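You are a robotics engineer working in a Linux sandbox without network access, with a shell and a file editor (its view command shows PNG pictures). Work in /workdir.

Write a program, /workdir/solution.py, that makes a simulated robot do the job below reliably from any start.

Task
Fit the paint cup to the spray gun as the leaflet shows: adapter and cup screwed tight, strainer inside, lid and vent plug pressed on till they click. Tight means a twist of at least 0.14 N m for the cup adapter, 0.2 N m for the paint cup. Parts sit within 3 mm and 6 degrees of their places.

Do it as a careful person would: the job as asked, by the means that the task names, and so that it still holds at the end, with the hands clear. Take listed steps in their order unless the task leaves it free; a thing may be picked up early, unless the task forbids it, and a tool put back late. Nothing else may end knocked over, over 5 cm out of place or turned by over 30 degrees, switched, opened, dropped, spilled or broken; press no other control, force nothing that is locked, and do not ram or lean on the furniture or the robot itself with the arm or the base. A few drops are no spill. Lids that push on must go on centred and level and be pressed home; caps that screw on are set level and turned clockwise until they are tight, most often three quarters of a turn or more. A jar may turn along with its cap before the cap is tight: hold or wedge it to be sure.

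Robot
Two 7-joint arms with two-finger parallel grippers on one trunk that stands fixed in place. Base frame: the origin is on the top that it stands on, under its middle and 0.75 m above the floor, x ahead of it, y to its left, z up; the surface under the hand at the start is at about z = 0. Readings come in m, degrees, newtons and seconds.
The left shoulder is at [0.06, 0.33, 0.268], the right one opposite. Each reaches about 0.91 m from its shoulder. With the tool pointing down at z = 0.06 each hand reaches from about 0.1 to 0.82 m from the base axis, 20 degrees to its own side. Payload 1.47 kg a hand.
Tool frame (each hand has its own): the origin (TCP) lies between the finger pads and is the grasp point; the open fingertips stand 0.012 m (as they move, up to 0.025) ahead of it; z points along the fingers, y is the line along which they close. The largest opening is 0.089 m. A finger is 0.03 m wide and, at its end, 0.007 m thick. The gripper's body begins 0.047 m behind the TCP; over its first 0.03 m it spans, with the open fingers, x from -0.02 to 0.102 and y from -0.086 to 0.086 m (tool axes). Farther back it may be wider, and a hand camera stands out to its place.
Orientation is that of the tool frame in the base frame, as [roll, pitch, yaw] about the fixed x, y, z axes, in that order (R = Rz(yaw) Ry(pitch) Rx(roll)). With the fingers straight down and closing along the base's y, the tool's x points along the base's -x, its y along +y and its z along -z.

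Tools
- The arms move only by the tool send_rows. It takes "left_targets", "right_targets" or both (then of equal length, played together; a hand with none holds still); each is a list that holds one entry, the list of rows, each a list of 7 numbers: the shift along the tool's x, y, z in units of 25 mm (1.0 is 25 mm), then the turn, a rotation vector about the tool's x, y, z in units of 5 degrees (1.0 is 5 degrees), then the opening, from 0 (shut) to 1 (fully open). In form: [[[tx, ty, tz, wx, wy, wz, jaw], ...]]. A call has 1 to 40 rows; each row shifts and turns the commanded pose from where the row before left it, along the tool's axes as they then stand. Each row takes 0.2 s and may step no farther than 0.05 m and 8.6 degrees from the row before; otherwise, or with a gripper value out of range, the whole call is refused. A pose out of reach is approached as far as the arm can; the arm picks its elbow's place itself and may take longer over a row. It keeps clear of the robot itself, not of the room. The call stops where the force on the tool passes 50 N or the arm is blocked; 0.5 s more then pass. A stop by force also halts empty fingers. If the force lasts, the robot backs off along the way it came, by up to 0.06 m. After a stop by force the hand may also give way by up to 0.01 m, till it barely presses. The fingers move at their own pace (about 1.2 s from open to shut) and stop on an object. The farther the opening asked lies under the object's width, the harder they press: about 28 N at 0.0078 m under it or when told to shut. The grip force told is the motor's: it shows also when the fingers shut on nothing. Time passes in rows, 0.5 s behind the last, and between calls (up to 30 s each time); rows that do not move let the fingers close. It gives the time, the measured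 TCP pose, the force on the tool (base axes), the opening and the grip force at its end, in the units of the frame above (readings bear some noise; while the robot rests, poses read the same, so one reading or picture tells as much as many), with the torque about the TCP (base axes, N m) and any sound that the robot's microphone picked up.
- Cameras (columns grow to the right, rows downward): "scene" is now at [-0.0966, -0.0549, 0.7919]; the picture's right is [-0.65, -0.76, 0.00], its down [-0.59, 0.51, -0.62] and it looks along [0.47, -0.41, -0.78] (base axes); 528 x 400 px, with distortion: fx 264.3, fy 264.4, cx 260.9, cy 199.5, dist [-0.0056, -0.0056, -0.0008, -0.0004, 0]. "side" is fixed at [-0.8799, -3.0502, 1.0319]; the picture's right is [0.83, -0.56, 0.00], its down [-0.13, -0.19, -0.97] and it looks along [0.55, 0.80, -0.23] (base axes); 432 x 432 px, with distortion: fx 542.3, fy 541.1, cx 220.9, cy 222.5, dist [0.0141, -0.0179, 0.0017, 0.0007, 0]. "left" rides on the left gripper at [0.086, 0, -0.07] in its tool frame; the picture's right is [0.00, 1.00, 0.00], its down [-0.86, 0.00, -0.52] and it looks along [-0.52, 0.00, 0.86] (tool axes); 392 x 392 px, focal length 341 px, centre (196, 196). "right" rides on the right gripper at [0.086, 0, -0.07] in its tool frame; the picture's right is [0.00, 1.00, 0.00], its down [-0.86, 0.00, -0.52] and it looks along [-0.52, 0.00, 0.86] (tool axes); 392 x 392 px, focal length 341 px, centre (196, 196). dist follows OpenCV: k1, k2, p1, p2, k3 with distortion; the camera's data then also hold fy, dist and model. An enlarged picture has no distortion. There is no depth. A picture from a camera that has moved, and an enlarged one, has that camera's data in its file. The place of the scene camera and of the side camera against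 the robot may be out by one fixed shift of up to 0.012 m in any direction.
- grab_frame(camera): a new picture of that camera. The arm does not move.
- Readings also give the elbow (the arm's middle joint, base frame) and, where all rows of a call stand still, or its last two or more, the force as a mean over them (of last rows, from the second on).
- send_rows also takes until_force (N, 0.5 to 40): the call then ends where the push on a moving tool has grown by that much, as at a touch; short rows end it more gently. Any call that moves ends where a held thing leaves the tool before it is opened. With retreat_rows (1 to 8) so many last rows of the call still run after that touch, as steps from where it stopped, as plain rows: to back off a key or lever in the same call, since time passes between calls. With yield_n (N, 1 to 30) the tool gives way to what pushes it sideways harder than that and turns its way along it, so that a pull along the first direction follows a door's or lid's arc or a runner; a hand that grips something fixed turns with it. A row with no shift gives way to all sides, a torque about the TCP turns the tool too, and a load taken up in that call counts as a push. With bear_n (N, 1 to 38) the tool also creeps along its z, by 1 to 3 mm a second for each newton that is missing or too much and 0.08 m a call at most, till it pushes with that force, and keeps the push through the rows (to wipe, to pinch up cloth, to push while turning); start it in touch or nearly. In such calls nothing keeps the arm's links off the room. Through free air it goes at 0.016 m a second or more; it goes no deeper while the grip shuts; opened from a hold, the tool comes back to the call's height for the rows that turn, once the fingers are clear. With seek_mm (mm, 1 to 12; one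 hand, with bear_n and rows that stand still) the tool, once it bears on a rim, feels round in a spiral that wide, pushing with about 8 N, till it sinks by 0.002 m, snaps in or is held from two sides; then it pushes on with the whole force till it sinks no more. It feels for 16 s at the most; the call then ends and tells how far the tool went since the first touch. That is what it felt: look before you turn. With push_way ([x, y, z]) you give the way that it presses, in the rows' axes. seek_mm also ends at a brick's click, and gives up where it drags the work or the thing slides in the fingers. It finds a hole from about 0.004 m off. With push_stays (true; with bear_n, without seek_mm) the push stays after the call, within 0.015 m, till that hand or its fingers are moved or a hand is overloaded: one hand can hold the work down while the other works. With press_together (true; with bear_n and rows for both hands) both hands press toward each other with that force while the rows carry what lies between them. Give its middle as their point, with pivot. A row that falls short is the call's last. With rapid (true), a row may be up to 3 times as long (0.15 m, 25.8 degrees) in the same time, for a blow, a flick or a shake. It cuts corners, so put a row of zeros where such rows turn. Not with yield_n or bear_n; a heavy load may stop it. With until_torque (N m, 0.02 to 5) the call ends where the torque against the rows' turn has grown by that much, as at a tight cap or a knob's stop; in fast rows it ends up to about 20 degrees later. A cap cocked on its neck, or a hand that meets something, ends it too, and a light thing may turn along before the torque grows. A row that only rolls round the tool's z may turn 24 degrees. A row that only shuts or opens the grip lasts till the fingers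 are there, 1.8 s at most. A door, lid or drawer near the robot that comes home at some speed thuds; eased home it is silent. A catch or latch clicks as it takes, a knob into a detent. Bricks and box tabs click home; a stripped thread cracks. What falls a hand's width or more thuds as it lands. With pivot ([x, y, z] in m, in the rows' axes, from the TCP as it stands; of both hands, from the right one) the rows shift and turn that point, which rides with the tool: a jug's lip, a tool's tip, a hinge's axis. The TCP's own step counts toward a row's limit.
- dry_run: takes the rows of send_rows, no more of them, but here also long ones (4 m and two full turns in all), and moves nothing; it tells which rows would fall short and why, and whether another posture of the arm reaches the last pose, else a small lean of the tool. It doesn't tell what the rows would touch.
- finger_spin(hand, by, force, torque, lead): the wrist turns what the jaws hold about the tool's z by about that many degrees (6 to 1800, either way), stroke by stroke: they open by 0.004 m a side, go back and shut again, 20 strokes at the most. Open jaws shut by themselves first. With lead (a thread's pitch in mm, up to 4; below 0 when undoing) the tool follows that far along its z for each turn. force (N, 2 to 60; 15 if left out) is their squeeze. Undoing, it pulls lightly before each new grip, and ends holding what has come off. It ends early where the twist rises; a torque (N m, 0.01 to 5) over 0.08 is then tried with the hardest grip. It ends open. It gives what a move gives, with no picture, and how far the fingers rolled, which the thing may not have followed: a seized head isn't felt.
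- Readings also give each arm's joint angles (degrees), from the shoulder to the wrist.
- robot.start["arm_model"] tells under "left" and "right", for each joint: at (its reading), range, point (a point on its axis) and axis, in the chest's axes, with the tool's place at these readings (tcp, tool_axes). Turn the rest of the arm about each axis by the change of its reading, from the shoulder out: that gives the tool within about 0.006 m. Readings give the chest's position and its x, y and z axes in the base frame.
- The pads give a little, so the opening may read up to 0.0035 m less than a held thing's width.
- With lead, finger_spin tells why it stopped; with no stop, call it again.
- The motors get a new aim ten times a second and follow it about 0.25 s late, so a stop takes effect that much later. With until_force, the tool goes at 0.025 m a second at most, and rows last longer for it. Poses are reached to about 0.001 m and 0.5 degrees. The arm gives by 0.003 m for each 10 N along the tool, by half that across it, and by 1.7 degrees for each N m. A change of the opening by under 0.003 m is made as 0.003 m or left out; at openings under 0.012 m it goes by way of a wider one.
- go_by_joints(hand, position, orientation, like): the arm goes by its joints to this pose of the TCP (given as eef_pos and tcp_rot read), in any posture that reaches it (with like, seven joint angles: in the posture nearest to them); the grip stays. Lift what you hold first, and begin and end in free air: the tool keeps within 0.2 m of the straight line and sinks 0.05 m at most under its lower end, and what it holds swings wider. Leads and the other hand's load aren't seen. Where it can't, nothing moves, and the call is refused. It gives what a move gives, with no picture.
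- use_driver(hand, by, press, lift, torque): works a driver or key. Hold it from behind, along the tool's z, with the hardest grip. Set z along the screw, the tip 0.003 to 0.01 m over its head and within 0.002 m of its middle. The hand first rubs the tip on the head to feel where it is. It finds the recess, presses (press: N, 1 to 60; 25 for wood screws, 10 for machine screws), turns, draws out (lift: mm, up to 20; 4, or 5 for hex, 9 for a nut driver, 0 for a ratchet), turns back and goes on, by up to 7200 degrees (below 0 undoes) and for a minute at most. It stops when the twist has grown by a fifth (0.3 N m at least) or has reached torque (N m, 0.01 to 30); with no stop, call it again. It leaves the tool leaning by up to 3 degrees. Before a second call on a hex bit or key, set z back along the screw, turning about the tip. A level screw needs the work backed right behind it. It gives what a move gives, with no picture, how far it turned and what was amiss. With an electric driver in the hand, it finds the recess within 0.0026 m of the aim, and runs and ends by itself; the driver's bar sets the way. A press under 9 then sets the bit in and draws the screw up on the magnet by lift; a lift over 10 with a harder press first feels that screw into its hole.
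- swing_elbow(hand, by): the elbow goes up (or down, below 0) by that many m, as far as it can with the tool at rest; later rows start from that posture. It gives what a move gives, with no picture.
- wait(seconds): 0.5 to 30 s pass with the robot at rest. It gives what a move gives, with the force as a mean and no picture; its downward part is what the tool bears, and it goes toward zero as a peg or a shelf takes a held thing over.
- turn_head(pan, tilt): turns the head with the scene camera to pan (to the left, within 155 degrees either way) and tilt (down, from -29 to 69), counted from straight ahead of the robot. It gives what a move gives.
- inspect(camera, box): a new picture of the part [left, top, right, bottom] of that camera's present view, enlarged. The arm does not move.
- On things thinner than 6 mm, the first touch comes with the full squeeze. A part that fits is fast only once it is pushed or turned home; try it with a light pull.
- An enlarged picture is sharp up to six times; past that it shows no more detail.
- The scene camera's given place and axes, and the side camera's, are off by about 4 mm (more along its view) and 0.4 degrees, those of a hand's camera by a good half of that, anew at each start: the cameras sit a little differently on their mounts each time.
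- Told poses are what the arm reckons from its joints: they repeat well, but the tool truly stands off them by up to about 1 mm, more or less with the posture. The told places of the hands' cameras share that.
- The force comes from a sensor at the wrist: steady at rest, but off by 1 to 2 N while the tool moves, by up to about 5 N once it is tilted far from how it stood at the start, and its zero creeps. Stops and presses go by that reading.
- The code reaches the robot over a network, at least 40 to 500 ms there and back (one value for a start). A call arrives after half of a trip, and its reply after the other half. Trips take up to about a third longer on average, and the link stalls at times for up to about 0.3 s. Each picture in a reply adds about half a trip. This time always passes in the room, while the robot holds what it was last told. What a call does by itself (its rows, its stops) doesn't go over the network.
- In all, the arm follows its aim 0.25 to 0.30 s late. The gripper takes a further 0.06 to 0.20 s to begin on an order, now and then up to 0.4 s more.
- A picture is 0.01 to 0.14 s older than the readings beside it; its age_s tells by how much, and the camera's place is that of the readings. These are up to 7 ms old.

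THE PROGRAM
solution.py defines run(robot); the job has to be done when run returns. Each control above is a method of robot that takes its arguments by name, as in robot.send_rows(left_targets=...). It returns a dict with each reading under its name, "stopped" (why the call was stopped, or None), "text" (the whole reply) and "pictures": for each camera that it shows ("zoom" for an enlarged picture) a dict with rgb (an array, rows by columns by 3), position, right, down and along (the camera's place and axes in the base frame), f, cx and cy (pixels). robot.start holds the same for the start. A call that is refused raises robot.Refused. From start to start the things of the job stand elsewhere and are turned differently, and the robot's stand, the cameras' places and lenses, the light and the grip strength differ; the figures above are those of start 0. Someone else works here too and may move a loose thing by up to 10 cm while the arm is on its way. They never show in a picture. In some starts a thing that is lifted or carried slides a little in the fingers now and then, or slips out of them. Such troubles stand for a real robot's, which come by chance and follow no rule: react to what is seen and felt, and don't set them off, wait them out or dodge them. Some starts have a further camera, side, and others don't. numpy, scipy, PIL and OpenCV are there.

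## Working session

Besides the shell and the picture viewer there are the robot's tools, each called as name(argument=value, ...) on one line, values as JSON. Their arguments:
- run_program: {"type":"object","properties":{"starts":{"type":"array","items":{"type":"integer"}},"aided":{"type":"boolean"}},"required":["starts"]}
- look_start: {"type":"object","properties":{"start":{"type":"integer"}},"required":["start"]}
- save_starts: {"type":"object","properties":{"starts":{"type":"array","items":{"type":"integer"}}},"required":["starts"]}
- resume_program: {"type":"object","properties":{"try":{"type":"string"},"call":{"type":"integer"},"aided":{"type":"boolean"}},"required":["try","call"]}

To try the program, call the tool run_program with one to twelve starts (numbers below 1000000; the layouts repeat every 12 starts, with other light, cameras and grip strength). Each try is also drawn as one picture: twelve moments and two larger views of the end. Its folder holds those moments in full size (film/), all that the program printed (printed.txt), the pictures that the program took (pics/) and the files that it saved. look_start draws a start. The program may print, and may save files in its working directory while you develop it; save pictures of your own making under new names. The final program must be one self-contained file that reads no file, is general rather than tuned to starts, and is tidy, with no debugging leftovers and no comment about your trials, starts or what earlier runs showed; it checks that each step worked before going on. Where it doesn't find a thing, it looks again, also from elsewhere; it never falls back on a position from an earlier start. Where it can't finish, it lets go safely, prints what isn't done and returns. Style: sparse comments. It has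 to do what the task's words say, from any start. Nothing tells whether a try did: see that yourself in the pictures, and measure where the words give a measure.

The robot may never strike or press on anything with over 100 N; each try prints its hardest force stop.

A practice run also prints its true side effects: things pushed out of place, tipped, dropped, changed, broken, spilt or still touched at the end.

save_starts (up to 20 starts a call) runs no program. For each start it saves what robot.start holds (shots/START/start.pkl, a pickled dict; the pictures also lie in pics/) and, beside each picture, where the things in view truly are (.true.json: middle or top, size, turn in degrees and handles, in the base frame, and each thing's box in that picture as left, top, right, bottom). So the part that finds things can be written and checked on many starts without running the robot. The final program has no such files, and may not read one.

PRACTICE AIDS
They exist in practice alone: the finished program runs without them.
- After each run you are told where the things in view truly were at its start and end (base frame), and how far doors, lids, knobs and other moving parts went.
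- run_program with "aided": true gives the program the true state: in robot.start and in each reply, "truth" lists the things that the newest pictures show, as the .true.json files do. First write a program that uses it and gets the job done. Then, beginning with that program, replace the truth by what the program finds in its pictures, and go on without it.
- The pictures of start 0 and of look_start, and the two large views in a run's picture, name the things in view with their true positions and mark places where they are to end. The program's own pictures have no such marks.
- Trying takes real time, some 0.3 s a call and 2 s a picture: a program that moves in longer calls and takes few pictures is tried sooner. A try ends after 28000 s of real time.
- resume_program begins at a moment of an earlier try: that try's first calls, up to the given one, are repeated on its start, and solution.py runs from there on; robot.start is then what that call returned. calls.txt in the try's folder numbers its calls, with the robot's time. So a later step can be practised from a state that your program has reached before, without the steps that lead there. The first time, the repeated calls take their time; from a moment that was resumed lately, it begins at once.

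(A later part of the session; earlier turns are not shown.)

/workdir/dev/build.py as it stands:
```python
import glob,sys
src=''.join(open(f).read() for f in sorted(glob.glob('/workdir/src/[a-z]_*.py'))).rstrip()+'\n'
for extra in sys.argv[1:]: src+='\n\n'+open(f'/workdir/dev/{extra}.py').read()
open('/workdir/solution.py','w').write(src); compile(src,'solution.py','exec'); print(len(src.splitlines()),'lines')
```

```bash
cd /workdir && python dev/build.py && python -m pyflakes solution.py 2>&1 | head; grep -nE "open\(|pickle|truth|exec\(|log\(|debug|TODO|trial|start ?[0-9]" solution.py | head -20; cat src/a_geometry.py src/b_models.py
```

```text
2019 lines
python3.13: No module named pyflakes
439:        log = np.log(cv2.GaussianBlur(self.rgb.astype(np.float32), (0, 0), 0.8) + 6)
"""Fits the cup adapter, strainer, paint cup, lid and vent plug to the spray gun."""
import collections
import contextlib
import functools
import itertools

import cv2
import numpy as np
from scipy.sparse.csgraph import dijkstra
from scipy.spatial.transform import Rotation

MM = 0.001
X, Y, Z = np.eye(3)
DOWN = np.diag([-1.0, 1.0, -1.0])


class Trouble(Exception):
    """A step did not work out as planned."""


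class Refusal(Trouble):
    """The robot would not make a move."""


class Slip(Trouble):
    """The held part has left the hand."""


# ---------------------------------------------------------------- geometry

def unit(v):
    v = np.asarray(v, float)
    return v / (np.linalg.norm(v, axis=-1, keepdims=True) + 1e-12)


def turn(axis, degrees):
    return Rotation.from_rotvec(np.radians(degrees) * unit(axis)).as_matrix()


def pose(position=(0, 0, 0), axes=np.eye(3)):
    T = np.eye(4)
    T[:3, :3], T[:3, 3] = axes, position
    return T


def apply(T, points):
    return np.asarray(points) @ T[:3, :3].T + T[:3, 3]


def apply_all(poses, points):
    return points @ poses[..., :3, :3].swapaxes(-1, -2) + poses[..., None, :3, 3]


def mutual(a, b):
    squares = (a * a).sum(-1)[..., None] + (b * b).sum(-1)[..., None, :] - 2 * a @ b.swapaxes(-1, -2)
    return np.sqrt(np.maximum(squares, 0))


def inverse(T):
    return pose(-T[:3, :3].T @ T[:3, 3], T[:3, :3].T)


def shifted(T, by):
    return pose(T[:3, 3] + by, T[:3, :3])


def angle(a, b):
    return np.degrees(np.arccos(np.clip(unit(a) @ unit(b), -1, 1)))


def swing(a, b):
    """The least turn that takes direction a to direction b."""
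    axis = np.cross(a, b)
    if np.linalg.norm(axis) < 1e-8:
        axis = np.cross(a, [0.6, 0.8, 0.01])
    return turn(axis, angle(a, b))


def apart(A, B):
    spin = Rotation.from_matrix(A[:3, :3].T @ B[:3, :3]).magnitude()
    return np.linalg.norm(A[:3, 3] - B[:3, 3]), np.degrees(spin)


def between(A, B, share):
    spin = Rotation.from_matrix(A[:3, :3].T @ B[:3, :3]).as_rotvec()
    return pose(A[:3, 3] + share * (B[:3, 3] - A[:3, 3]),
                A[:3, :3] @ Rotation.from_rotvec(share * spin).as_matrix())


def heading(degrees):
    return turn(Z, degrees) @ X


def ramp(value, low, high):
    return np.clip((value - low) / (high - low), 0, 1)


# ---------------------------------------------------------------- shapes (mm)

ANY, RED, YELLOW, BLUE, GREY, DARK, BOARD, SLATE, PALE = range(9)


class Lines:
    """Straight edges: (from, to, a direction away from the solid, colour)."""

    def __init__(self, lines, middle=(0, 0, 0), spacing=1.0):
        self.middle = np.array(middle) * MM
        rows = []
        for start, end, out, key in lines:
            start, end = np.array(start, float), np.array(end, float)
            count = max(2, int(np.linalg.norm(end - start) / spacing))
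            run = (end - start) / count
            rows += [((start + (k + 0.5) * run) * MM, run * MM, out, key) for k in range(count)]
        self.points, self.tangents, self.outs, self.keys = (np.array(v) for v in zip(*rows))

    def outline(self, eye):
        return facing(eye, self.points, self.tangents, self.outs, self.keys)


def loop(corners, z, key):
    """The edges round a level polygon whose corners run anticlockwise."""
    corners = np.array([(x, y, z) for x, y in corners], float)
    return [(a, b, unit(np.cross(b - a, Z)), key) for a, b in zip(corners, np.roll(corners, -1, 0))]


def rectangle(x, y):
    return [(x[0], y[0]), (x[1], y[0]), (x[1], y[1]), (x[0], y[1])]


def facing(eye, points, tangents, outs, keys):
    """Outline points with normals square to the line of sight, and their lengths as seen."""
    normals = np.cross(tangents, unit(points - eye))
    lengths = np.linalg.norm(normals, axis=1)
    normals = unit(normals) * np.where((normals * outs).sum(1) < 0, -1, 1)[:, None]
    return points, normals, keys, lengths


def tip_of(opening):
    """How far the fingertips stand ahead of the TCP."""
    return np.sqrt(0.055 ** 2 - (opening / 2 - 0.009) ** 2) - 0.030


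class Turned:
    """A solid of revolution: profile corners (z, radius, colour of the face that follows)."""

    def __init__(self, profile, spacing=0.8):
        self.z, self.r = (np.array([corner[k] for corner in profile]) * MM for k in (0, 1))
        self.colours = np.array([corner[2] for corner in profile])
        self.height, self.radius = self.z.max(), self.r.max()
        self.middle = Z * (self.z.min() + self.height) / 2
        self.spacing = spacing * MM
        rings = []
        for z, r in zip(self.z, self.r):
            if r > 0:
                count = int(2 * np.pi * r / self.spacing)
                a = np.arange(count) * 2 * np.pi / count
                out = np.stack([np.cos(a), np.sin(a), 0 * a], 1)
                rings.append(np.hstack([r * out + z * Z, np.cross(Z, out) * self.spacing]))
        self.rings = np.vstack(rings)

    def cast(self, eye, rays):
        """Distance to and colour of the first face that each ray meets."""
        z0, z1, r0, r1 = self.z[:-1], self.z[1:], self.r[:-1], self.r[1:]
        flat = z0 == z1
        slope = (r1 - r0) / np.where(flat, 1, z1 - z0)
        dz, at_eye = rays[:, 2:], r0 + slope * (eye[2] - z0)
        a = 1 - dz ** 2 - (slope * dz) ** 2
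        b = rays[:, :2] @ eye[:2, None] - at_eye * slope * dz
        with np.errstate(all="ignore"):
            root = np.sqrt(b * b - a * (eye[:2] @ eye[:2] - at_eye ** 2))
            t = np.where(flat, (z0 - eye[2]) / dz, np.stack([(-b - root) / a, (-b + root) / a]))
            r = np.hypot(eye[0] + t * rays[:, :1], eye[1] + t * rays[:, 1:2])
            within = np.where(flat, (r - r0) * (r - r1), (eye[2] + t * dz - z0) * (eye[2] + t * dz - z1)) <= 0
        t = np.where(within, t, np.inf).min(0)
        return t.min(1), np.where(np.isfinite(t.min(1)), self.colours[t.argmin(1)], -1)

    def outline(self, eye):
        pieces = [self.rings]
        away, bearing = np.hypot(eye[0], eye[1]), np.arctan2(eye[1], eye[0])
        for z0, z1, r0, r1 in zip(self.z, self.z[1:], self.r, self.r[1:]):
            at_eye = r0 + (r1 - r0) * (eye[2] - z0) / max(z1 - z0, 1e-9)
            if z1 - z0 > MM and abs(at_eye) < away:
                count = int((z1 - z0) / self.spacing) + 1
                for a in bearing + np.arccos(at_eye / away) * np.array([-1, 1]):
                    out = np.array([np.cos(a), np.sin(a), 0])
                    start, run = r0 * out + z0 * Z, ((r1 - r0) * out + (z1 - z0) * Z) / count
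                    points = start + (np.arange(count) + 0.5)[:, None] * run
                    pieces.append(np.hstack([points, np.tile(run, (count, 1))]))
        points, tangents = np.hsplit(np.vstack(pieces), 2)
        _, normals, _, lengths = facing(eye, points, tangents, points - self.middle, None)
        far = np.linalg.norm(points - eye, axis=1)
        (t_in, inner), (t_out, outer) = (self.cast(eye, unit(points + k * 0.15 * MM * normals - eye))
                                         for k in (-1, 1))
        seen = self.cast(eye, unit(points - eye))[0] > far - 0.3 * MM
        seen &= np.maximum(t_in, t_out) > far - 0.3 * MM
        differ = (inner != outer) & (inner != ANY) & (outer != ANY)
        vivid = [np.isin(side, (RED, YELLOW, BLUE)) & differ for side in (inner, outer)]
        keys = np.where(vivid[0], inner, np.where(vivid[1], outer, ANY))
        normals = normals * np.where(vivid[1] & ~vivid[0], -1, 1)[:, None]
        lengths = lengths * np.where(inner == outer, 0.5, 1)
        return points[seen], normals[seen], keys[seen], lengths[seen]


class Block:
    """A box, or with is_round a cylinder about z, grown by pad."""

    def __init__(self, T, half, is_round=False, pad=0.0):
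        self.T, self.half, self.is_round, self.pad = T, np.array(half, float), is_round, pad
        self.inverse = inverse(T)

    def moved(self, T):
        return Block(T @ self.T, self.half, self.is_round, self.pad)

    def grown(self, by):
        return Block(self.T, self.half, self.is_round, self.pad + by)

    def distance(self, points):
        local = np.abs(apply(self.inverse, points))
        if self.is_round:
            local[..., 0], local[..., 1] = np.hypot(local[..., 0], local[..., 1]), 0
        x, y, z = (local[..., k] - self.half[k] for k in range(3))
        gap = np.sqrt(np.maximum(x, 0) ** 2 + np.maximum(y, 0) ** 2 + np.maximum(z, 0) ** 2)
        return gap + np.minimum(np.maximum(np.maximum(x, y), z), 0) - self.pad

    def entry(self, eye, rays, margin):
        """How far each ray runs before it enters."""
        normals = np.array([heading(a) for a in range(0, 180, 30 if self.is_round or self.pad else 90)] + [Z])
        if self.pad:
            normals = np.vstack([normals, unit(normals[:6:2] + Z), unit(normals[:6:2] - Z)])
        half = self.half[[0] * 6 + [2]] if self.is_round else np.abs(normals) @ self.half
        half = half + self.pad + margin
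        start, run = normals @ apply(self.inverse, eye), rays @ (self.T[:3, :3] @ normals.T) + 1e-12
        middle, reach = -start / run, half / np.abs(run)
        near, far = (middle - reach).max(-1), (middle + reach).min(-1)
        return np.where((near < far) & (near > 0), near, np.inf)


def box(x, y, z):
    spans = np.array([x, y, z]) * MM
    return Block(pose(spans.mean(1)), np.ptp(spans, axis=1) / 2)


def post(radius, z, x=0.0, y=0.0):
    return Block(pose(np.array([x, y, np.mean(z)]) * MM), np.array([radius, radius, np.ptp(z) / 2]) * MM, True)


def rod(start, end, radius):
    start, end = np.array(start), np.array(end)
    return Block(pose((start + end) / 2, swing(Z, end - start)), Z * np.linalg.norm(end - start) / 2, pad=radius)


def placed(blocks, T):
    return [block.moved(T) for block in blocks]


def away(blocks, points):
    return np.min([block.distance(points) for block in blocks], 0)


def room(blocks, points, radii=0.0):
    """The least gap between the blocks and each set of balls, (..., n, 3) with radii (n); at most 5 cm."""
    least = np.full(points.shape[:-1], 0.05) + radii
    flat = points.reshape(-1, 3)
    if len(flat):
        low, high = flat.min(0), flat.max(0)
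        middle, extent = (low + high) / 2, np.linalg.norm(high - low) / 2 + np.max(radii) + 0.05
        for block in blocks:
            if block.distance(middle) < extent:
                least = np.minimum(least, block.distance(points))
    return (least - radii).min(-1)


class Part:
    """A part, with z up as mounted from its lowest point.

    The heights of that point over the inlet are: where it meets the part below, where it is safely
    in, where it rests loose, and its seat. A sure sighting has this share of its outline on edges.
    """

    def __init__(self, name, colour, profile, bulk, grip, heights, sure=0.69, twist=0.0, click=False):
        self.name, self.colour, self.sure, self.twist, self.click = name, colour, sure, twist, click
        self.profile, self.paint = profile, colour if colour in (RED, YELLOW, BLUE) else GREY
        self.shape = Turned(profile, 0.8 if max(r for _, r, _ in profile) < 20 else 1.6)
        self.blocks = [post(r, (z0, z1)) for z0, z1, r in bulk]
        self.grip, self.width = np.array(grip[:2]) * MM, 2 * grip[2] * MM
        self.entry, self.inside, self.rest, self.seat = np.array(heights) * MM
        around = np.array([heading(a) for a in range(0, 360, 20)])
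        self.skin = np.vstack([(around * r + Z * z) * MM for z0, z1, r in bulk
                               for z in np.linspace(z0, z1, 2 + int((z1 - z0) / 15))])

    def reversed(self, P):
        return P @ pose(2 * self.grip.mean() * Z, DOWN)


ADAPTER = Part("cup adapter", BLUE,
               [(0, 0, GREY), (0, 5.7, GREY), (7.7, 5.7, BLUE), (7.7, 12.25, BLUE), (23.4, 12.25, BLUE),
                (23.4, 7.7, GREY), (32.4, 8, GREY), (32.4, 5.85, GREY), (31.6, 5, GREY), (23.4, 5, BLUE),
                (23.4, 0, BLUE)],
               bulk=[(0, 8, 5.7), (8, 24, 12.4), (24, 33, 8.1)], grip=(8, 24, 12.4),
               heights=(0, -1.5, -3, -7.6), sure=0.56, twist=0.14)
STRAINER = Part("paint strainer", YELLOW,
                [(1, 0, GREY), (1, 4.45, GREY), (4.7, 4.45, YELLOW), (5.4, 4.45, GREY), (11.7, 4.45, YELLOW),
                 (12.5, 4.45, GREY), (17.7, 4.45, YELLOW), (19.1, 4.45, YELLOW), (19.1, 6.75, YELLOW),
                 (20.4, 6.75, YELLOW), (20.4, 5.45, YELLOW), (32.5, 5.45, ANY), (32.5, 0, ANY)],
                bulk=[(0, 19, 4.5), (19, 20.5, 6.8), (20.5, 33, 5.5)], grip=(21, 33, 5.5),
                heights=(25, 14, 6, 6), sure=0.62)
CUP = Part("paint cup", PALE,
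           [(0, 0, GREY), (0, 11, GREY), (12, 11, GREY), (27.8, 28.1, GREY), (83.9, 28.1, GREY), (83.9, 26, GREY),
            (28, 26, GREY), (14, 8, GREY), (14, 0, GREY)],
           bulk=[(0, 14, 12), (14, 21, 20), (21, 84, 28)], grip=(30, 84, 28),
           heights=(39, 27, 21, 16), twist=0.2)
LID = Part("cup lid", SLATE,
           [(9, 3.2, DARK), (9, 28.2, DARK), (0, 28.2, DARK), (0, 30.1, DARK), (11.4, 30.1, DARK), (11.4, 7.55, DARK),
            (15, 7.55, DARK), (15, 4.3, DARK), (13.9, 3.2, DARK), (9, 3.2, DARK)],
           bulk=[(0, 11.5, 30.3), (11.5, 15, 7.6)], grip=(0, 11.5, 30.3),
           heights=(100, 95, 92, 91), click=True)
PLUG = Part("vent plug", RED,
            [(0.2, 0, RED), (0.2, 2, RED), (1.2, 2.95, RED), (7.2, 2.95, RED), (7.2, 7.37, RED), (17.7, 7.37, RED),
             (19, 6.3, RED), (19, 0, RED)],
            bulk=[(0, 7, 3), (7, 19, 7.5)], grip=(7, 19, 7.5),
            heights=(106, 103.5, 100, 99), click=True)
PARTS = [ADAPTER, STRAINER, CUP, LID, PLUG]

# The gun's frame has its origin in the inlet's mouth and the nozzle towards -x.
INLET_HEIGHT = 168 * MM
INLET = Turned([(-12.5, 9.5, GREY), (0, 9.5, GREY), (0, 7.15, GREY), (-1, 6.15, GREY), (-12.8, 6.15, GREY),
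                (-12.8, 0, GREY)], 0.6)
GUN_BLOCKS = [box((-48, 88), (-50, 50), (-168, -156)),
              Block(pose([0.059, 0, -0.098], turn(Y, -6.4)), [0.016, 0.013, 0.058]),
              box((8, 40), (-6, 6), (-99, -40)), box((-29, 67), (-12.5, 12.5), (-41, -13)),
              box((20, 67), (-12, 12), (-41, -3)), box((67, 88), (-7, 7), (-39, -6)), box((31, 60), (-3, 3), (-3, 12)),
              post(9.5, (-13, 0)), box((-48, -28), (-17, 17), (-44, -10)), box((-58, -48), (-5, 5), (-40, -14))]

GUN_LINES = Lines(loop(rectangle((-47.5, 87.5), (-50, 50)), -156, GREY), (20, 0, -156), 3)

BOARD_TOP = 8 * MM
HOLDERS = [(-128.5, 45.8, 11, 6, 10), (-128.4, -39.1, 9.5, 4.7, 21), (-50.5, -65.1, 8.3, 3.3, 9),
           (123.2, 56.8, 16.5, 11.5, 10)]
BOARD_BLOCKS = [box((-155, 155), (-90, 90), (-30, 0))] + [post(r, (-1, h), x, y) for x, y, r, _, h in HOLDERS]

BOARD_LINES = Lines(loop(rectangle((-155, 155), (-90, 90)), 0, BOARD) + [
    line for x, y, _, bore, height in HOLDERS
    for line in loop([(x, y) + bore * heading(a)[:2] for a in range(0, 360, 30)], height, DARK)], spacing=3)

TABLE = box((-3000, 3000), (-3000, 3000), (-500, 0))
MAST = [post(54, (0, 55)), post(40, (50, 90)), box((-110, 73), (-27, 27), (83, 108)),
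        rod([-0.01, 0, 0.11], [-0.15, 0, 0.72], 0.022), box((-190, -60), (-90, 90), (700, 830))]


CAMERA = pose([0.086, 0, -0.07], turn(Y, -31.15) @ turn(Z, 90))
WIDEST = 0.0887
# Sections of the gripper's body: distance behind the TCP, half thickness, half width, squareness.
HOUSING = np.array([(47, 20, 50, 6), (62, 23, 53, 5), (85, 27, 53, 3.5), (120, 33, 49, 2.5), (150, 38, 44, 2.2),
                    (170, 39, 39, 2)])


def hand_blocks(opening):
    """The hand in tool axes: the fingers, and what lies behind them."""
    half, tip = opening / 2 / MM, tip_of(opening) / MM
    knuckle = 54 + 34 * (opening / 0.089) ** 0.8
    fingers = []
    for side in (-1, 1):
        fingers += [box((-16, 16), (side * half, side * (half + 7)), (tip - 39, tip)),
                    box((-9, 9), (side * (half + 7), side * (half + 13.5)), (tip - 39, tip - 8)),
                    box((-15, 15), (side * (half + 1), side * (half + 17)), (-50, tip - 38))]
    return fingers, [box((-9, 9), (-knuckle, knuckle), (-85, tip - 54)),
                     box((-28, 28), (-53, 53), (-95, -47)), box((-37, 37), (-52, 52), (-160, -95)),
                     box((-59, -30), (-19, 19), (-121, -79)), box((30, 80), (-6, 6), (-127, -85)),
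                     box((72, 113), (-17, 17), (-100, -64))]


def finger_lines(opening):
    """The fingers' edges that the hand's own camera sees, in tool axes."""
    half, tip = opening / 2 / MM + 0.05, tip_of(opening) / MM
    lines = []
    for s in (-1, 1):
        back = s * (half + 6.77)
        lines += [((-11, s * half, tip - 1.44), (11, s * half, tip - 1.44), -s * Y, DARK),
                  ((-13.97, s * half, tip - 33), (-13.97, s * half, tip - 5), -s * Y, DARK),
                  ((16.53, back, tip - 12), (16.53, back, tip - 4), s * Y, DARK),
                  ((15.53, s * (half + 2.6), tip - 1.51), (15.53, s * (half + 5.3), tip - 1.51), Z, DARK)]
    return Lines(lines, CAMERA[:3, 3] / MM, 0.7)


def surface(blocks, spacing):
    """Points all over the faces of boxes."""
    points = []
    for block in blocks:
        grid = np.array(list(itertools.product(*(np.linspace(-h, h, 2 + int(2 * h / spacing)) for h in block.half))))
        points.append(apply(block.T, grid[(np.abs(grid) > block.half - 1e-9).any(1)]))
    return np.vstack(points)


def housing(opening, spacing):
    """Points all over the gripper's body and knuckles."""
    back = np.linspace(47, 170, 2 + int(123 * MM / spacing))[:, None]
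    a, b, n = (np.interp(back, HOUSING[:, 0], HOUSING[:, k]) for k in (1, 2, 3))
    around = np.linspace(0, 2 * np.pi, 4 * int(0.1 / spacing), endpoint=False)
    x, y = np.cos(around), np.sin(around)
    size = (np.abs(x) ** n + np.abs(y) ** n) ** (-1 / n)
    rings = np.dstack([a * size * x, b * size * y, -back + 0 * x])
    half, tip, share = opening / 2 / MM, tip_of(opening) / MM, opening / WIDEST
    bends = [(half + 13, tip - 40), (half + 32, tip - 55), (53 + 35 * share ** 0.8, -36 - 30 * share ** 1.25),
             (53, -52 - 36 * share ** 0.6)]
    knuckles = [(x, side * y, z) for start, end in zip(bends, bends[1:]) for x in (-8, 8) for side in (-1, 1)
                for y, z in np.linspace(start, end, 2 + int(0.04 / spacing))]
    return np.vstack([*rings, rings[0] * [0.4, 0.4, 1], knuckles]) * MM


def hand_balls(opening, fine, load=np.zeros((0, 3))):
    """The hand and its load as points in tool axes, with the gap that each should keep."""
    fingers, body = hand_blocks(opening)
    fingers, spacing = surface(fingers, 0.0055 if fine else 0.022), 0.011 if fine else 0.025
    body = np.vstack([housing(opening, spacing), surface(body[3:], spacing)])
    gaps = np.array([0.7, 3.5, 2] if fine else [6, 11, 8]) * MM
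    return np.vstack([fingers, body, load]), np.repeat(gaps, [len(fingers), len(body), len(load)])
```

```bash
cd /workdir && cat src/c_vision.py src/d_arm.py
```

```text
# ---------------------------------------------------------------- pictures

def camera_of(picture):
    axes = np.array([picture["right"], picture["down"], picture["along"]]).T
    return pose(picture["position"], Rotation.from_matrix(axes).as_matrix())


class View:
    """A picture with its camera, as log brightness and colour maps."""

    def __init__(self, picture, T, white=(0, 0)):
        self.T, self.eye = T, T[:3, 3]
        self.f = picture["f"]
        self.centre = np.array([picture["cx"], picture["cy"]]) - 0.5
        self.rgb = picture["rgb"]
        self.size = np.array(self.rgb.shape[1::-1])
        self.front = np.full(self.rgb.shape[:2], 9, np.float32)
        self.balance(white)

    def balance(self, white):
        log = np.log(cv2.GaussianBlur(self.rgb.astype(np.float32), (0, 0), 0.8) + 6)
        self.light = log.mean(2)
        self.a = a = log[..., 0] - log[..., 1] - np.float32(white[0])
        self.b = b = log[..., 1] - log[..., 2] - np.float32(white[1])
        grey = 1 - ramp(a + b, 0.1, 0.4)
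        yellow = ramp(b - a, 0.22, 0.75)
        above = self.light - np.median(self.light)
        self.maps = {
            RED: ramp(a - b, 0.2, 0.9), YELLOW: yellow, BLUE: ramp(-a - b, 0.15, 1.0),
            GREY: grey, DARK: -0.8 * self.light, BOARD: ramp(b - a, -0.02, 0.1) * (1 - grey) * (1 - yellow),
            SLATE: grey * ramp(-above, 0.1, 0.35), PALE: grey * ramp(above, 0.15, 0.45),
            ANY: np.dstack([self.light, 1.3 * a, 1.3 * b])}

    def project(self, points):
        local = (np.asarray(points) - self.eye) @ self.T[:3, :3]
        depth = np.maximum(local[..., 2], 1e-3)
        return self.centre + self.f * local[..., :2] / depth[..., None], depth

    def ray(self, uv):
        return unit((uv - self.centre) / self.f @ self.T[:3, :2].T + self.T[:3, 2])

    def hide(self, blocks, margin=0.0):
        """Notes how far each line of sight runs before it meets one of the blocks."""
        rays = self.ray(np.dstack(np.meshgrid(*(np.arange(1.5, n, 4) for n in self.size))))
        front = np.min([block.entry(self.eye, rays, margin) for block in blocks], 0).clip(0, 9).astype(np.float32)
        front = cv2.resize(cv2.erode(front, np.ones((3, 3))), tuple(self.size), interpolation=cv2.INTER_NEAREST)
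        self.front = np.minimum(self.front, front)
        return self

    def shows(self, points):
        uv, depth = self.project(points)
        framed = (depth > 0.02) & ((uv > 1) & (uv < self.size - 2)).all(-1)
        return framed & (self.sample(self.front, uv) > np.linalg.norm(points - self.eye, axis=-1) - 2 * MM)

    def sample(self, image, uv, border=cv2.BORDER_CONSTANT):
        grid = np.float32(uv).reshape(-1, uv.shape[-2], 2)
        values = cv2.remap(np.float32(image), grid, None, cv2.INTER_LINEAR, borderMode=border)
        return values.reshape(uv.shape[:-1] + image.shape[2:])

    def edges(self, uv, normal, keys, reach):
        """Edge strength, 0 to 1, along each outward normal from -reach to reach pixels."""
        steps = np.arange(-reach - 1, reach + 2)
        side = normal[:, ::-1] * [1, -1]
        line = uv[:, None] + steps[:, None] * normal[:, None]
        strength = np.zeros((len(uv), 2 * reach + 1))
        for key in set(keys):
            rows = keys == key
            values = sum(self.sample(self.maps[key], line[rows] + k * side[rows, None], cv2.BORDER_REPLICATE)
                         for k in (-1.5, 0, 1.5)) / 3
            drop = values[:, :-2] - values[:, 2:]
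            strength[rows] = np.linalg.norm(drop, axis=2) if key == ANY else np.maximum(drop, 0)
        return strength ** 2 / (strength ** 2 + 0.12 ** 2), strength


class Fit:
    """Pulls the outline of a model onto the edges of one or more views."""

    def __init__(self, model, views, T, spread, axes=np.eye(3), slack=0.7 * MM):
        self.models = model if isinstance(model, list) else [model] * len(views)
        self.views, self.T, self.axes = views, T, axes
        self.moved = np.zeros(6 + 2 * len(views))
        loose = [slack * (len(views) > 1) + 1e-6] * (2 * len(views))
        self.prior = np.concatenate([spread[:3], np.radians(spread[3:]), loose]) ** -2.0

    def outline(self, index):
        view = self.views[index]
        points, normals, keys, lengths = self.models[index].outline(apply(inverse(self.T), view.eye))
        points, normals = apply(self.T, points), normals @ self.T[:3, :3].T
        uv, depth = view.project(points)
        scale = view.f / depth
        uv = uv + self.moved[6 + 2 * index:8 + 2 * index] * scale[:, None]
        seen = view.shows(points) if len(uv) else np.zeros(0, bool)
        flat = normals @ view.T[:3, :2]
        stretch = scale / np.linalg.norm(flat, axis=1)
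        return [v[seen] for v in (points, normals, keys, lengths, uv, unit(flat), scale, stretch)]

    def nudge(self, change):
        self.moved[:len(change)] += change
        middle = apply(self.T, self.models[0].middle)
        spin = Rotation.from_rotvec(self.axes @ change[3:6]).as_matrix()
        self.T = pose(middle + self.axes @ change[:3] + spin @ (self.T[:3, 3] - middle), spin @ self.T[:3, :3])
        return self

    def step(self, blur):
        middle = apply(self.T, self.models[0].middle)
        rows, offsets, weights, widths = [], [], [], []
        for index, view in enumerate(self.views):
            points, normals, keys, _, uv, flat, scale, stretch = self.outline(index)
            if len(points) < 5:
                continue
            width = max(blur * scale.mean(), 1.3)
            reach = int(min(2.5 * width + 1, 60))
            strength, raw = view.edges(uv, flat, keys, reach)
            steps = np.arange(-reach, reach + 1)
            peak = (raw[:, 1:-1] >= raw[:, :-2]) & (raw[:, 1:-1] >= raw[:, 2:])
            liking = peak * (strength * np.exp(-0.5 * (steps / width) ** 2))[:, 1:-1]
            each, best = np.arange(len(uv)), liking.argmax(1) + 1
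            left, top, right = (raw[each, best + k] for k in (-1, 0, 1))
            offsets.append(steps[best] + np.clip(0.5 * (right - left) / (2 * top - left - right + 1e-6), -1, 1))
            weights.append(strength[each, best] * peak[each, best - 1])
            widths.append(np.full(len(uv), max(0.4 * width, 0.6)))
            row = np.zeros((len(uv), len(self.moved)))
            row[:, :3] = normals @ self.axes * stretch[:, None]
            row[:, 3:6] = np.cross(points - middle, normals) @ self.axes * stretch[:, None]
            row[:, 6 + 2 * index:8 + 2 * index] = flat * scale[:, None]
            rows.append(row)
        if not rows:
            return
        J, offsets, weights, widths = (np.concatenate(v) for v in (rows, offsets, weights, widths))
        change = np.zeros(len(self.moved))
        for _ in range(4):
            w = weights / (widths ** 2 + (offsets - J @ change) ** 2) / 8
            change = np.linalg.solve((J.T * w) @ J + np.diag(self.prior),
                                     (J.T * w) @ offsets - self.prior * self.moved)
        self.nudge(change)

    def refine(self, start, end=0.2 * MM, steps=9):
        for blur in np.geomspace(start, end, steps):
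            self.step(blur)
        return self

    def judge(self, blur=0.2 * MM):
        """Sets share, the part of the outline that lies on edges, and score, its length less the rest."""
        found = total = 0.0
        for index, view in enumerate(self.views):
            _, _, keys, lengths, uv, flat, scale, _ = self.outline(index)
            if len(uv) < 5:
                continue
            # Lines that fall together in the picture count as one.
            along, across = (np.float32(way @ uv.T - (way * uv).sum(1)[:, None]) / (size * MM * scale.mean())
                             for way, size in ((flat[:, ::-1] * [1, -1], 3), (flat, 0.5)))
            crowd = np.exp(-along ** 2 - across ** 2) @ lengths / (3 * MM * np.sqrt(np.pi))
            lengths, reach = lengths / np.maximum(crowd, 1), int(max(blur * scale.mean(), 1))
            strength = view.edges(uv, flat, keys, reach)[0]
            strength = strength * np.exp(-0.5 * (np.arange(-reach, reach + 1) / (0.8 * reach + 0.5)) ** 2)
            found, total = found + strength.max(1) @ lengths, total + lengths.sum()
        self.share, self.score, self.length = found / (total + 1e-9), found - 0.35 * total, total
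        return self

    def strain(self):
        return 0.006 * self.prior @ self.moved ** 2


def best_fit(shape, views, T, spread, axes=np.eye(3)):
    """The best of several fits that begin round about T. The spread is in mm and degrees along the axes."""
    spread = np.array(spread) * [MM, MM, MM, 1, 1, 1]
    fits = [Fit(shape, views, T, spread, axes).refine(2.5 * MM).judge()]
    for shift in np.vstack([views[0].T[:3, :2].T, -views[0].T[:3, :2].T]) @ axes:
        change = np.append(shift * np.minimum(spread[:3], 2.5 * MM), np.zeros(3))
        fits.append(Fit(shape, views, T, spread, axes).nudge(change).refine(1.2 * MM, steps=7).judge())
    return max(fits, key=lambda fit: fit.share - fit.strain())


def held_fit(shape, view, T, tool):
    """The fit of a shape held between pads that face along the tool's y: as it sat, or else slid and turned."""
    def axes_along(direction):
        y = tool[:3, 1]
        x = unit(np.cross(y, direction) + 1e-3 * tool[:3, 0])
        return np.array([x, y, np.cross(x, y)]).T

    sight, falling = axes_along(apply(T, shape.middle) - view.eye), axes_along(-Z)
    fits = [Fit(shape, [view], T, [2 * MM, 0.3 * MM, 8 * MM, 0.3, 9, 0.3], falling)
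            .nudge(np.append(sight[:, 0] @ falling * slide * MM, np.radians([0, tilt, 0]))).refine(1.5 * MM).judge()
            for slide in range(-15, 16, 3) for tilt in (-12, 0, 12)]
    kept = best_fit(shape, [view], T, [0.8, 0.3, 0.25, 0.3, 1.5, 0.3], sight)
    return max(fits + [kept], key=lambda fit: fit.score / (kept.length + 1e-6) - fit.strain() + 0.05 * (fit is kept))


# ---------------------------------------------------------------- arm kinematics

class Chain:
    """An arm's joints and links, for many postures (radians) at once."""

    RADII = np.array([55, 50, 46, 46, 48, 48, 52, 50, 44, 44, 46, 48, 46, 40, 44, 42, 44, 42, 39]) * MM
    LEVERS = np.array([0.5, 0.55, 0.4, 0.45, 0.22, 0.28, 0.11])
    BEHIND, STIFF = (0.25, 0.185), 0.03
    # The robot keeps its own parts this far apart.
    BERTH = 0.016

    def __init__(self, start, side):
        model = start["arm_model"][side]
        chest = pose(start["chest position"], np.array(start["chest axes"]).T)
        self.rest, self.limits = np.radians(model["at"]), np.radians(model["range"])
        self.points = apply(chest, model["point"])
        self.axes = unit(np.array(model["axis"]) @ chest[:3, :3].T)
        self.tool = chest @ pose(model["tcp"], Rotation.from_matrix(np.array(model["tool_axes"]).T).as_matrix())
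        self.cross = np.array([np.cross(np.eye(3), axis) for axis in self.axes])
        self.shoulder = self.points[0]
        foot = self.shoulder * [1, 1, 0]
        self.stand = [rod(foot, foot + 0.2 * Z, 0.047), post(65, (0, 14), *foot[:2] / MM),
                      rod(foot + 0.02 * Z, foot + [-0.09, 0, 0.02], 0.025)]
        self.berth = [self.stand[0].grown(0.021), post(82, (0, 95), *foot[:2] / MM), self.stand[2].grown(self.BERTH)]

    def forward(self, q):
        """Tool poses, and the joints' points and axes."""
        q = np.atleast_2d(q) - self.rest
        R, t = np.tile(np.eye(3), (len(q), 1, 1)), np.zeros((len(q), 3))
        points, axes = [], []
        for i, K in enumerate(self.cross):
            points.append(R @ self.points[i] + t)
            axes.append(R @ self.axes[i])
            R = R @ (np.eye(3) + np.sin(q[:, i, None, None]) * K + (1 - np.cos(q[:, i, None, None])) * (K @ K))
            t = points[-1] - R @ self.points[i]
        T = np.tile(np.eye(4), (len(q), 1, 1))
        T[:, :3, :3], T[:, :3, 3] = R, t
        return T @ self.tool, np.stack(points, 1), np.stack(axes, 1)

    def solve(self, q, goal, rounds):
        """The postures nearest to q that reach goal, and which of them do."""
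        q = np.atleast_2d(q).copy()
        for _ in range(rounds):
            T, points, axes = self.forward(q)
            spin = Rotation.from_matrix(goal[..., :3, :3] @ T[:, :3, :3].transpose(0, 2, 1)).as_rotvec()
            miss = np.hstack([goal[..., :3, 3] - T[:, :3, 3], 0.25 * spin])
            J = np.concatenate([np.cross(axes, T[:, None, :3, 3] - points), 0.25 * axes], 2)
            step = (J @ np.linalg.solve(J.transpose(0, 2, 1) @ J + 2e-4 * np.eye(6), miss[..., None]))[..., 0]
            step *= np.minimum(1, 0.5 / (np.abs(step).max(1, keepdims=True) + 1e-9))
            q = np.clip(q + step, self.limits[:, 0] + 0.07, self.limits[:, 1] - 0.07)
        return q, np.linalg.norm(miss, axis=1) < MM

    def agility(self, q):
        """How far each posture is from a singular one."""
        T, points, axes = self.forward(q)
        J = np.concatenate([np.cross(axes, T[:, None, :3, 3] - points), 0.25 * axes], 2)
        return np.linalg.svd(J, compute_uv=False)[:, -1]

    def links(self, q):
        """Tool poses, and ball centres along the upper arm (0-6), the forearm (7-12) and the wrist (13-18)."""
        T, P, A = self.forward(q)
        upper, (a, b, c) = unit(P[:, 2] - P[:, 1]), (np.sign(self.axes[0, 2]) * A[:, k] for k in (1, 3, 5))
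        fore = A[:, 4] * np.sign(((P[:, 4] - P[:, 3]) * A[:, 4]).sum(1, keepdims=True))
        shoulder, elbow, wrist, bend = P[:, 1], P[:, 3], P[:, 4], P[:, 4] - 0.25 * fore
        balls = [shoulder + out * a + up * upper
                 for out, up in ((-0.02, 0), (0.085, 0), (0.085, 0.065), (0.045, 0.125), (0, 0.18), (0, 0.24))]
        balls += [elbow + 0.015 * b, elbow - 0.085 * b, (elbow + bend) / 2 - 0.1 * b, bend - 0.065 * b]
        balls += [wrist + out * c - back * fore for out, back in ((0, 0.245), (0, 0.185), (0, 0.13), (-0.068, 0.065),
                                                                  (-0.062, 0), (-0.005, 0), (0.045, 0))]
        balls += [T[:, :3, 3] - back * T[:, :3, 2] for back in self.BEHIND]
        return T, np.stack(balls, 1)

    def gap(self, q, blocks, balls, with_hand=True):
        """The least room at each posture: against the arm itself, and the blocks against its links or hand too."""
        T, links = self.links(q)
        hand, radii = apply_all(T, balls[0]), balls[1]
        gaps = [room(blocks, links[:, 1:], self.RADII[1:] + 4 * MM), room(self.berth, links[:, 8:], self.RADII[8:]),
                (mutual(hand, links[:, :13]) - radii[:, None] - self.RADII[:13]).min((1, 2)) - self.BERTH / 2,
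                (mutual(links[:, 12:], links[:, :5]) - self.RADII[12:, None] - self.RADII[:5]).min((1, 2)) - self.BERTH]
        return np.min(gaps + ([room(blocks + self.berth, hand, radii)] if with_hand else []), 0)

    def climb(self, q, blocks, balls, random):
        """Postures, a short step apart, that take the hand up out of a narrow place."""
        way, floor = [q], min(self.gap(q, blocks, balls)[0], 4 * MM)
        while len(way) < 30:
            steps = way[-1] + 0.022 * unit(random.normal(0, 1, (120, 7))) / self.LEVERS
            steps = np.clip(steps, self.limits[:, 0] + 0.07, self.limits[:, 1] - 0.07)
            gap, height = self.gap(steps, blocks, balls), self.forward(steps)[0][:, 2, 3]
            merit = np.minimum(height, 0.38) + 2 * np.minimum(gap, 0.04) + np.minimum(self.agility(steps), 0.05)
            best = np.argmax(merit - (gap < floor))
            if gap[best] < floor:
                break
            way.append(steps[best])
            if gap[best] > 0.03 and height[best] > 0.3:
                break
        return way

    def reined(self, way, free, passable):
        """The way, bent so that the tool keeps as near to the straight line as there is room for."""
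        q = np.vstack([np.linspace(a, b, 2 + 2 * int(np.abs(b - a) @ self.LEVERS / 0.11), endpoint=False)
                       for a, b in zip(way, way[1:])] + [way[-1]])
        start, goal = self.forward(q[[0, -1]])[0][:, :3, 3]
        line, inner = np.linspace(start, goal, 50), q[1:-1]
        for _ in range(6):
            for _ in range(8):
                T, points, axes = self.forward(inner)
                tool = T[:, :3, 3]
                miss = line[mutual(tool, line).argmin(1)] - tool
                miss *= 0.008 / (np.linalg.norm(miss, axis=1, keepdims=True) + 0.02)
                J = np.cross(axes, tool[:, None] - points) / self.LEVERS[:, None]
                pull = J @ np.linalg.solve(J.transpose(0, 2, 1) @ J + 0.02 * np.eye(3), miss[..., None])
                bent = inner + pull[..., 0] / self.LEVERS + 0.45 * np.diff(q, 2, axis=0)
                bent = np.clip(bent, self.limits[:, 0] + 0.07, self.limits[:, 1] - 0.07)
                inner[:] = np.where(free(bent, 5 * MM)[:, None], bent, inner)
            stops = [way[0], *q[2:-1:2][self.agility(q[2:-1:2]) > self.STIFF], way[-1]] if len(q) > 3 else way
            if all(passable(a, b) for a, b in zip(stops, stops[1:])):
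                way = stops
        return way

    def route(self, start, goal, blocks, balls, random, laden=False):
        """A short way through free postures: a road map whose edges are checked as they are needed."""
        def free(q, spare=0.0):
            far = np.abs(q[:, None] - anchors) @ self.LEVERS
            return self.gap(q, blocks, balls) - spare >= np.minimum((tight + 0.08 * far).min(1), 0.02)

        def passable(a, b):
            q = a + np.linspace(0, 1, 3 + int(np.abs(b - a) @ self.LEVERS / 0.025))[1:-1, None] * (b - a)
            return all(free(q[k::5]).all() for k in (2, 0, 4, 1, 3) if k < len(q))

        out, back = [start], [goal]
        for count, width in ((0, 0), (100, 0.3), (120, 0.35), (250, 0.6), (400, 1.0)):
            if count > 100:
                out, back = (self.climb(q, blocks, balls, random) for q in (start, goal))
            anchors = np.array([start, goal] + out[1:] + back[1:])
            tight = np.minimum(self.gap(anchors, blocks, balls), 0.02) - 3 * MM
            nodes = out[-1] + np.clip(random.uniform(-0.3, 1.3, (count + 1, 1)), 0, 1) * (back[-1] - out[-1])
            nodes += random.normal(0, width, (count + 1, 7)) * random.uniform(0.2, 1, (count + 1, 1))
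            nodes = np.clip(nodes, self.limits[:, 0] + 0.1, self.limits[:, 1] - 0.1)
            nodes = np.vstack([anchors, nodes[free(nodes) & (self.agility(nodes) > self.STIFF)]])
            lengths = np.linalg.norm((nodes[:, None] - nodes) * self.LEVERS, axis=2) ** 1.3 + 0.03
            lengths[0, 1] = lengths[1, 0] = 0 if count else 0.01
            unchecked, doubt = lengths > 0, np.zeros(len(nodes))
            for _ in range(2 * count + 1):
                weights = lengths * (1 + unchecked * (doubt[:, None] + doubt))
                before = dijkstra(weights, indices=1, return_predecessors=True)[1]
                way = [0]
                while before[way[-1]] >= 0:
                    way.append(before[way[-1]])
                if way[-1] != 1:
                    break
                for a, b in zip(way, way[1:]):
                    if unchecked[a, b] and not passable(nodes[a], nodes[b]):
                        lengths[a, b] = lengths[b, a] = 0
                        doubt[[a, b]] += 0.04
                        break
                    unchecked[a, b] = unchecked[b, a] = False
                else:
                    return self.reined(nodes[way], free, passable) if laden else nodes[way]
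        raise Trouble("no free way for the arm")
```

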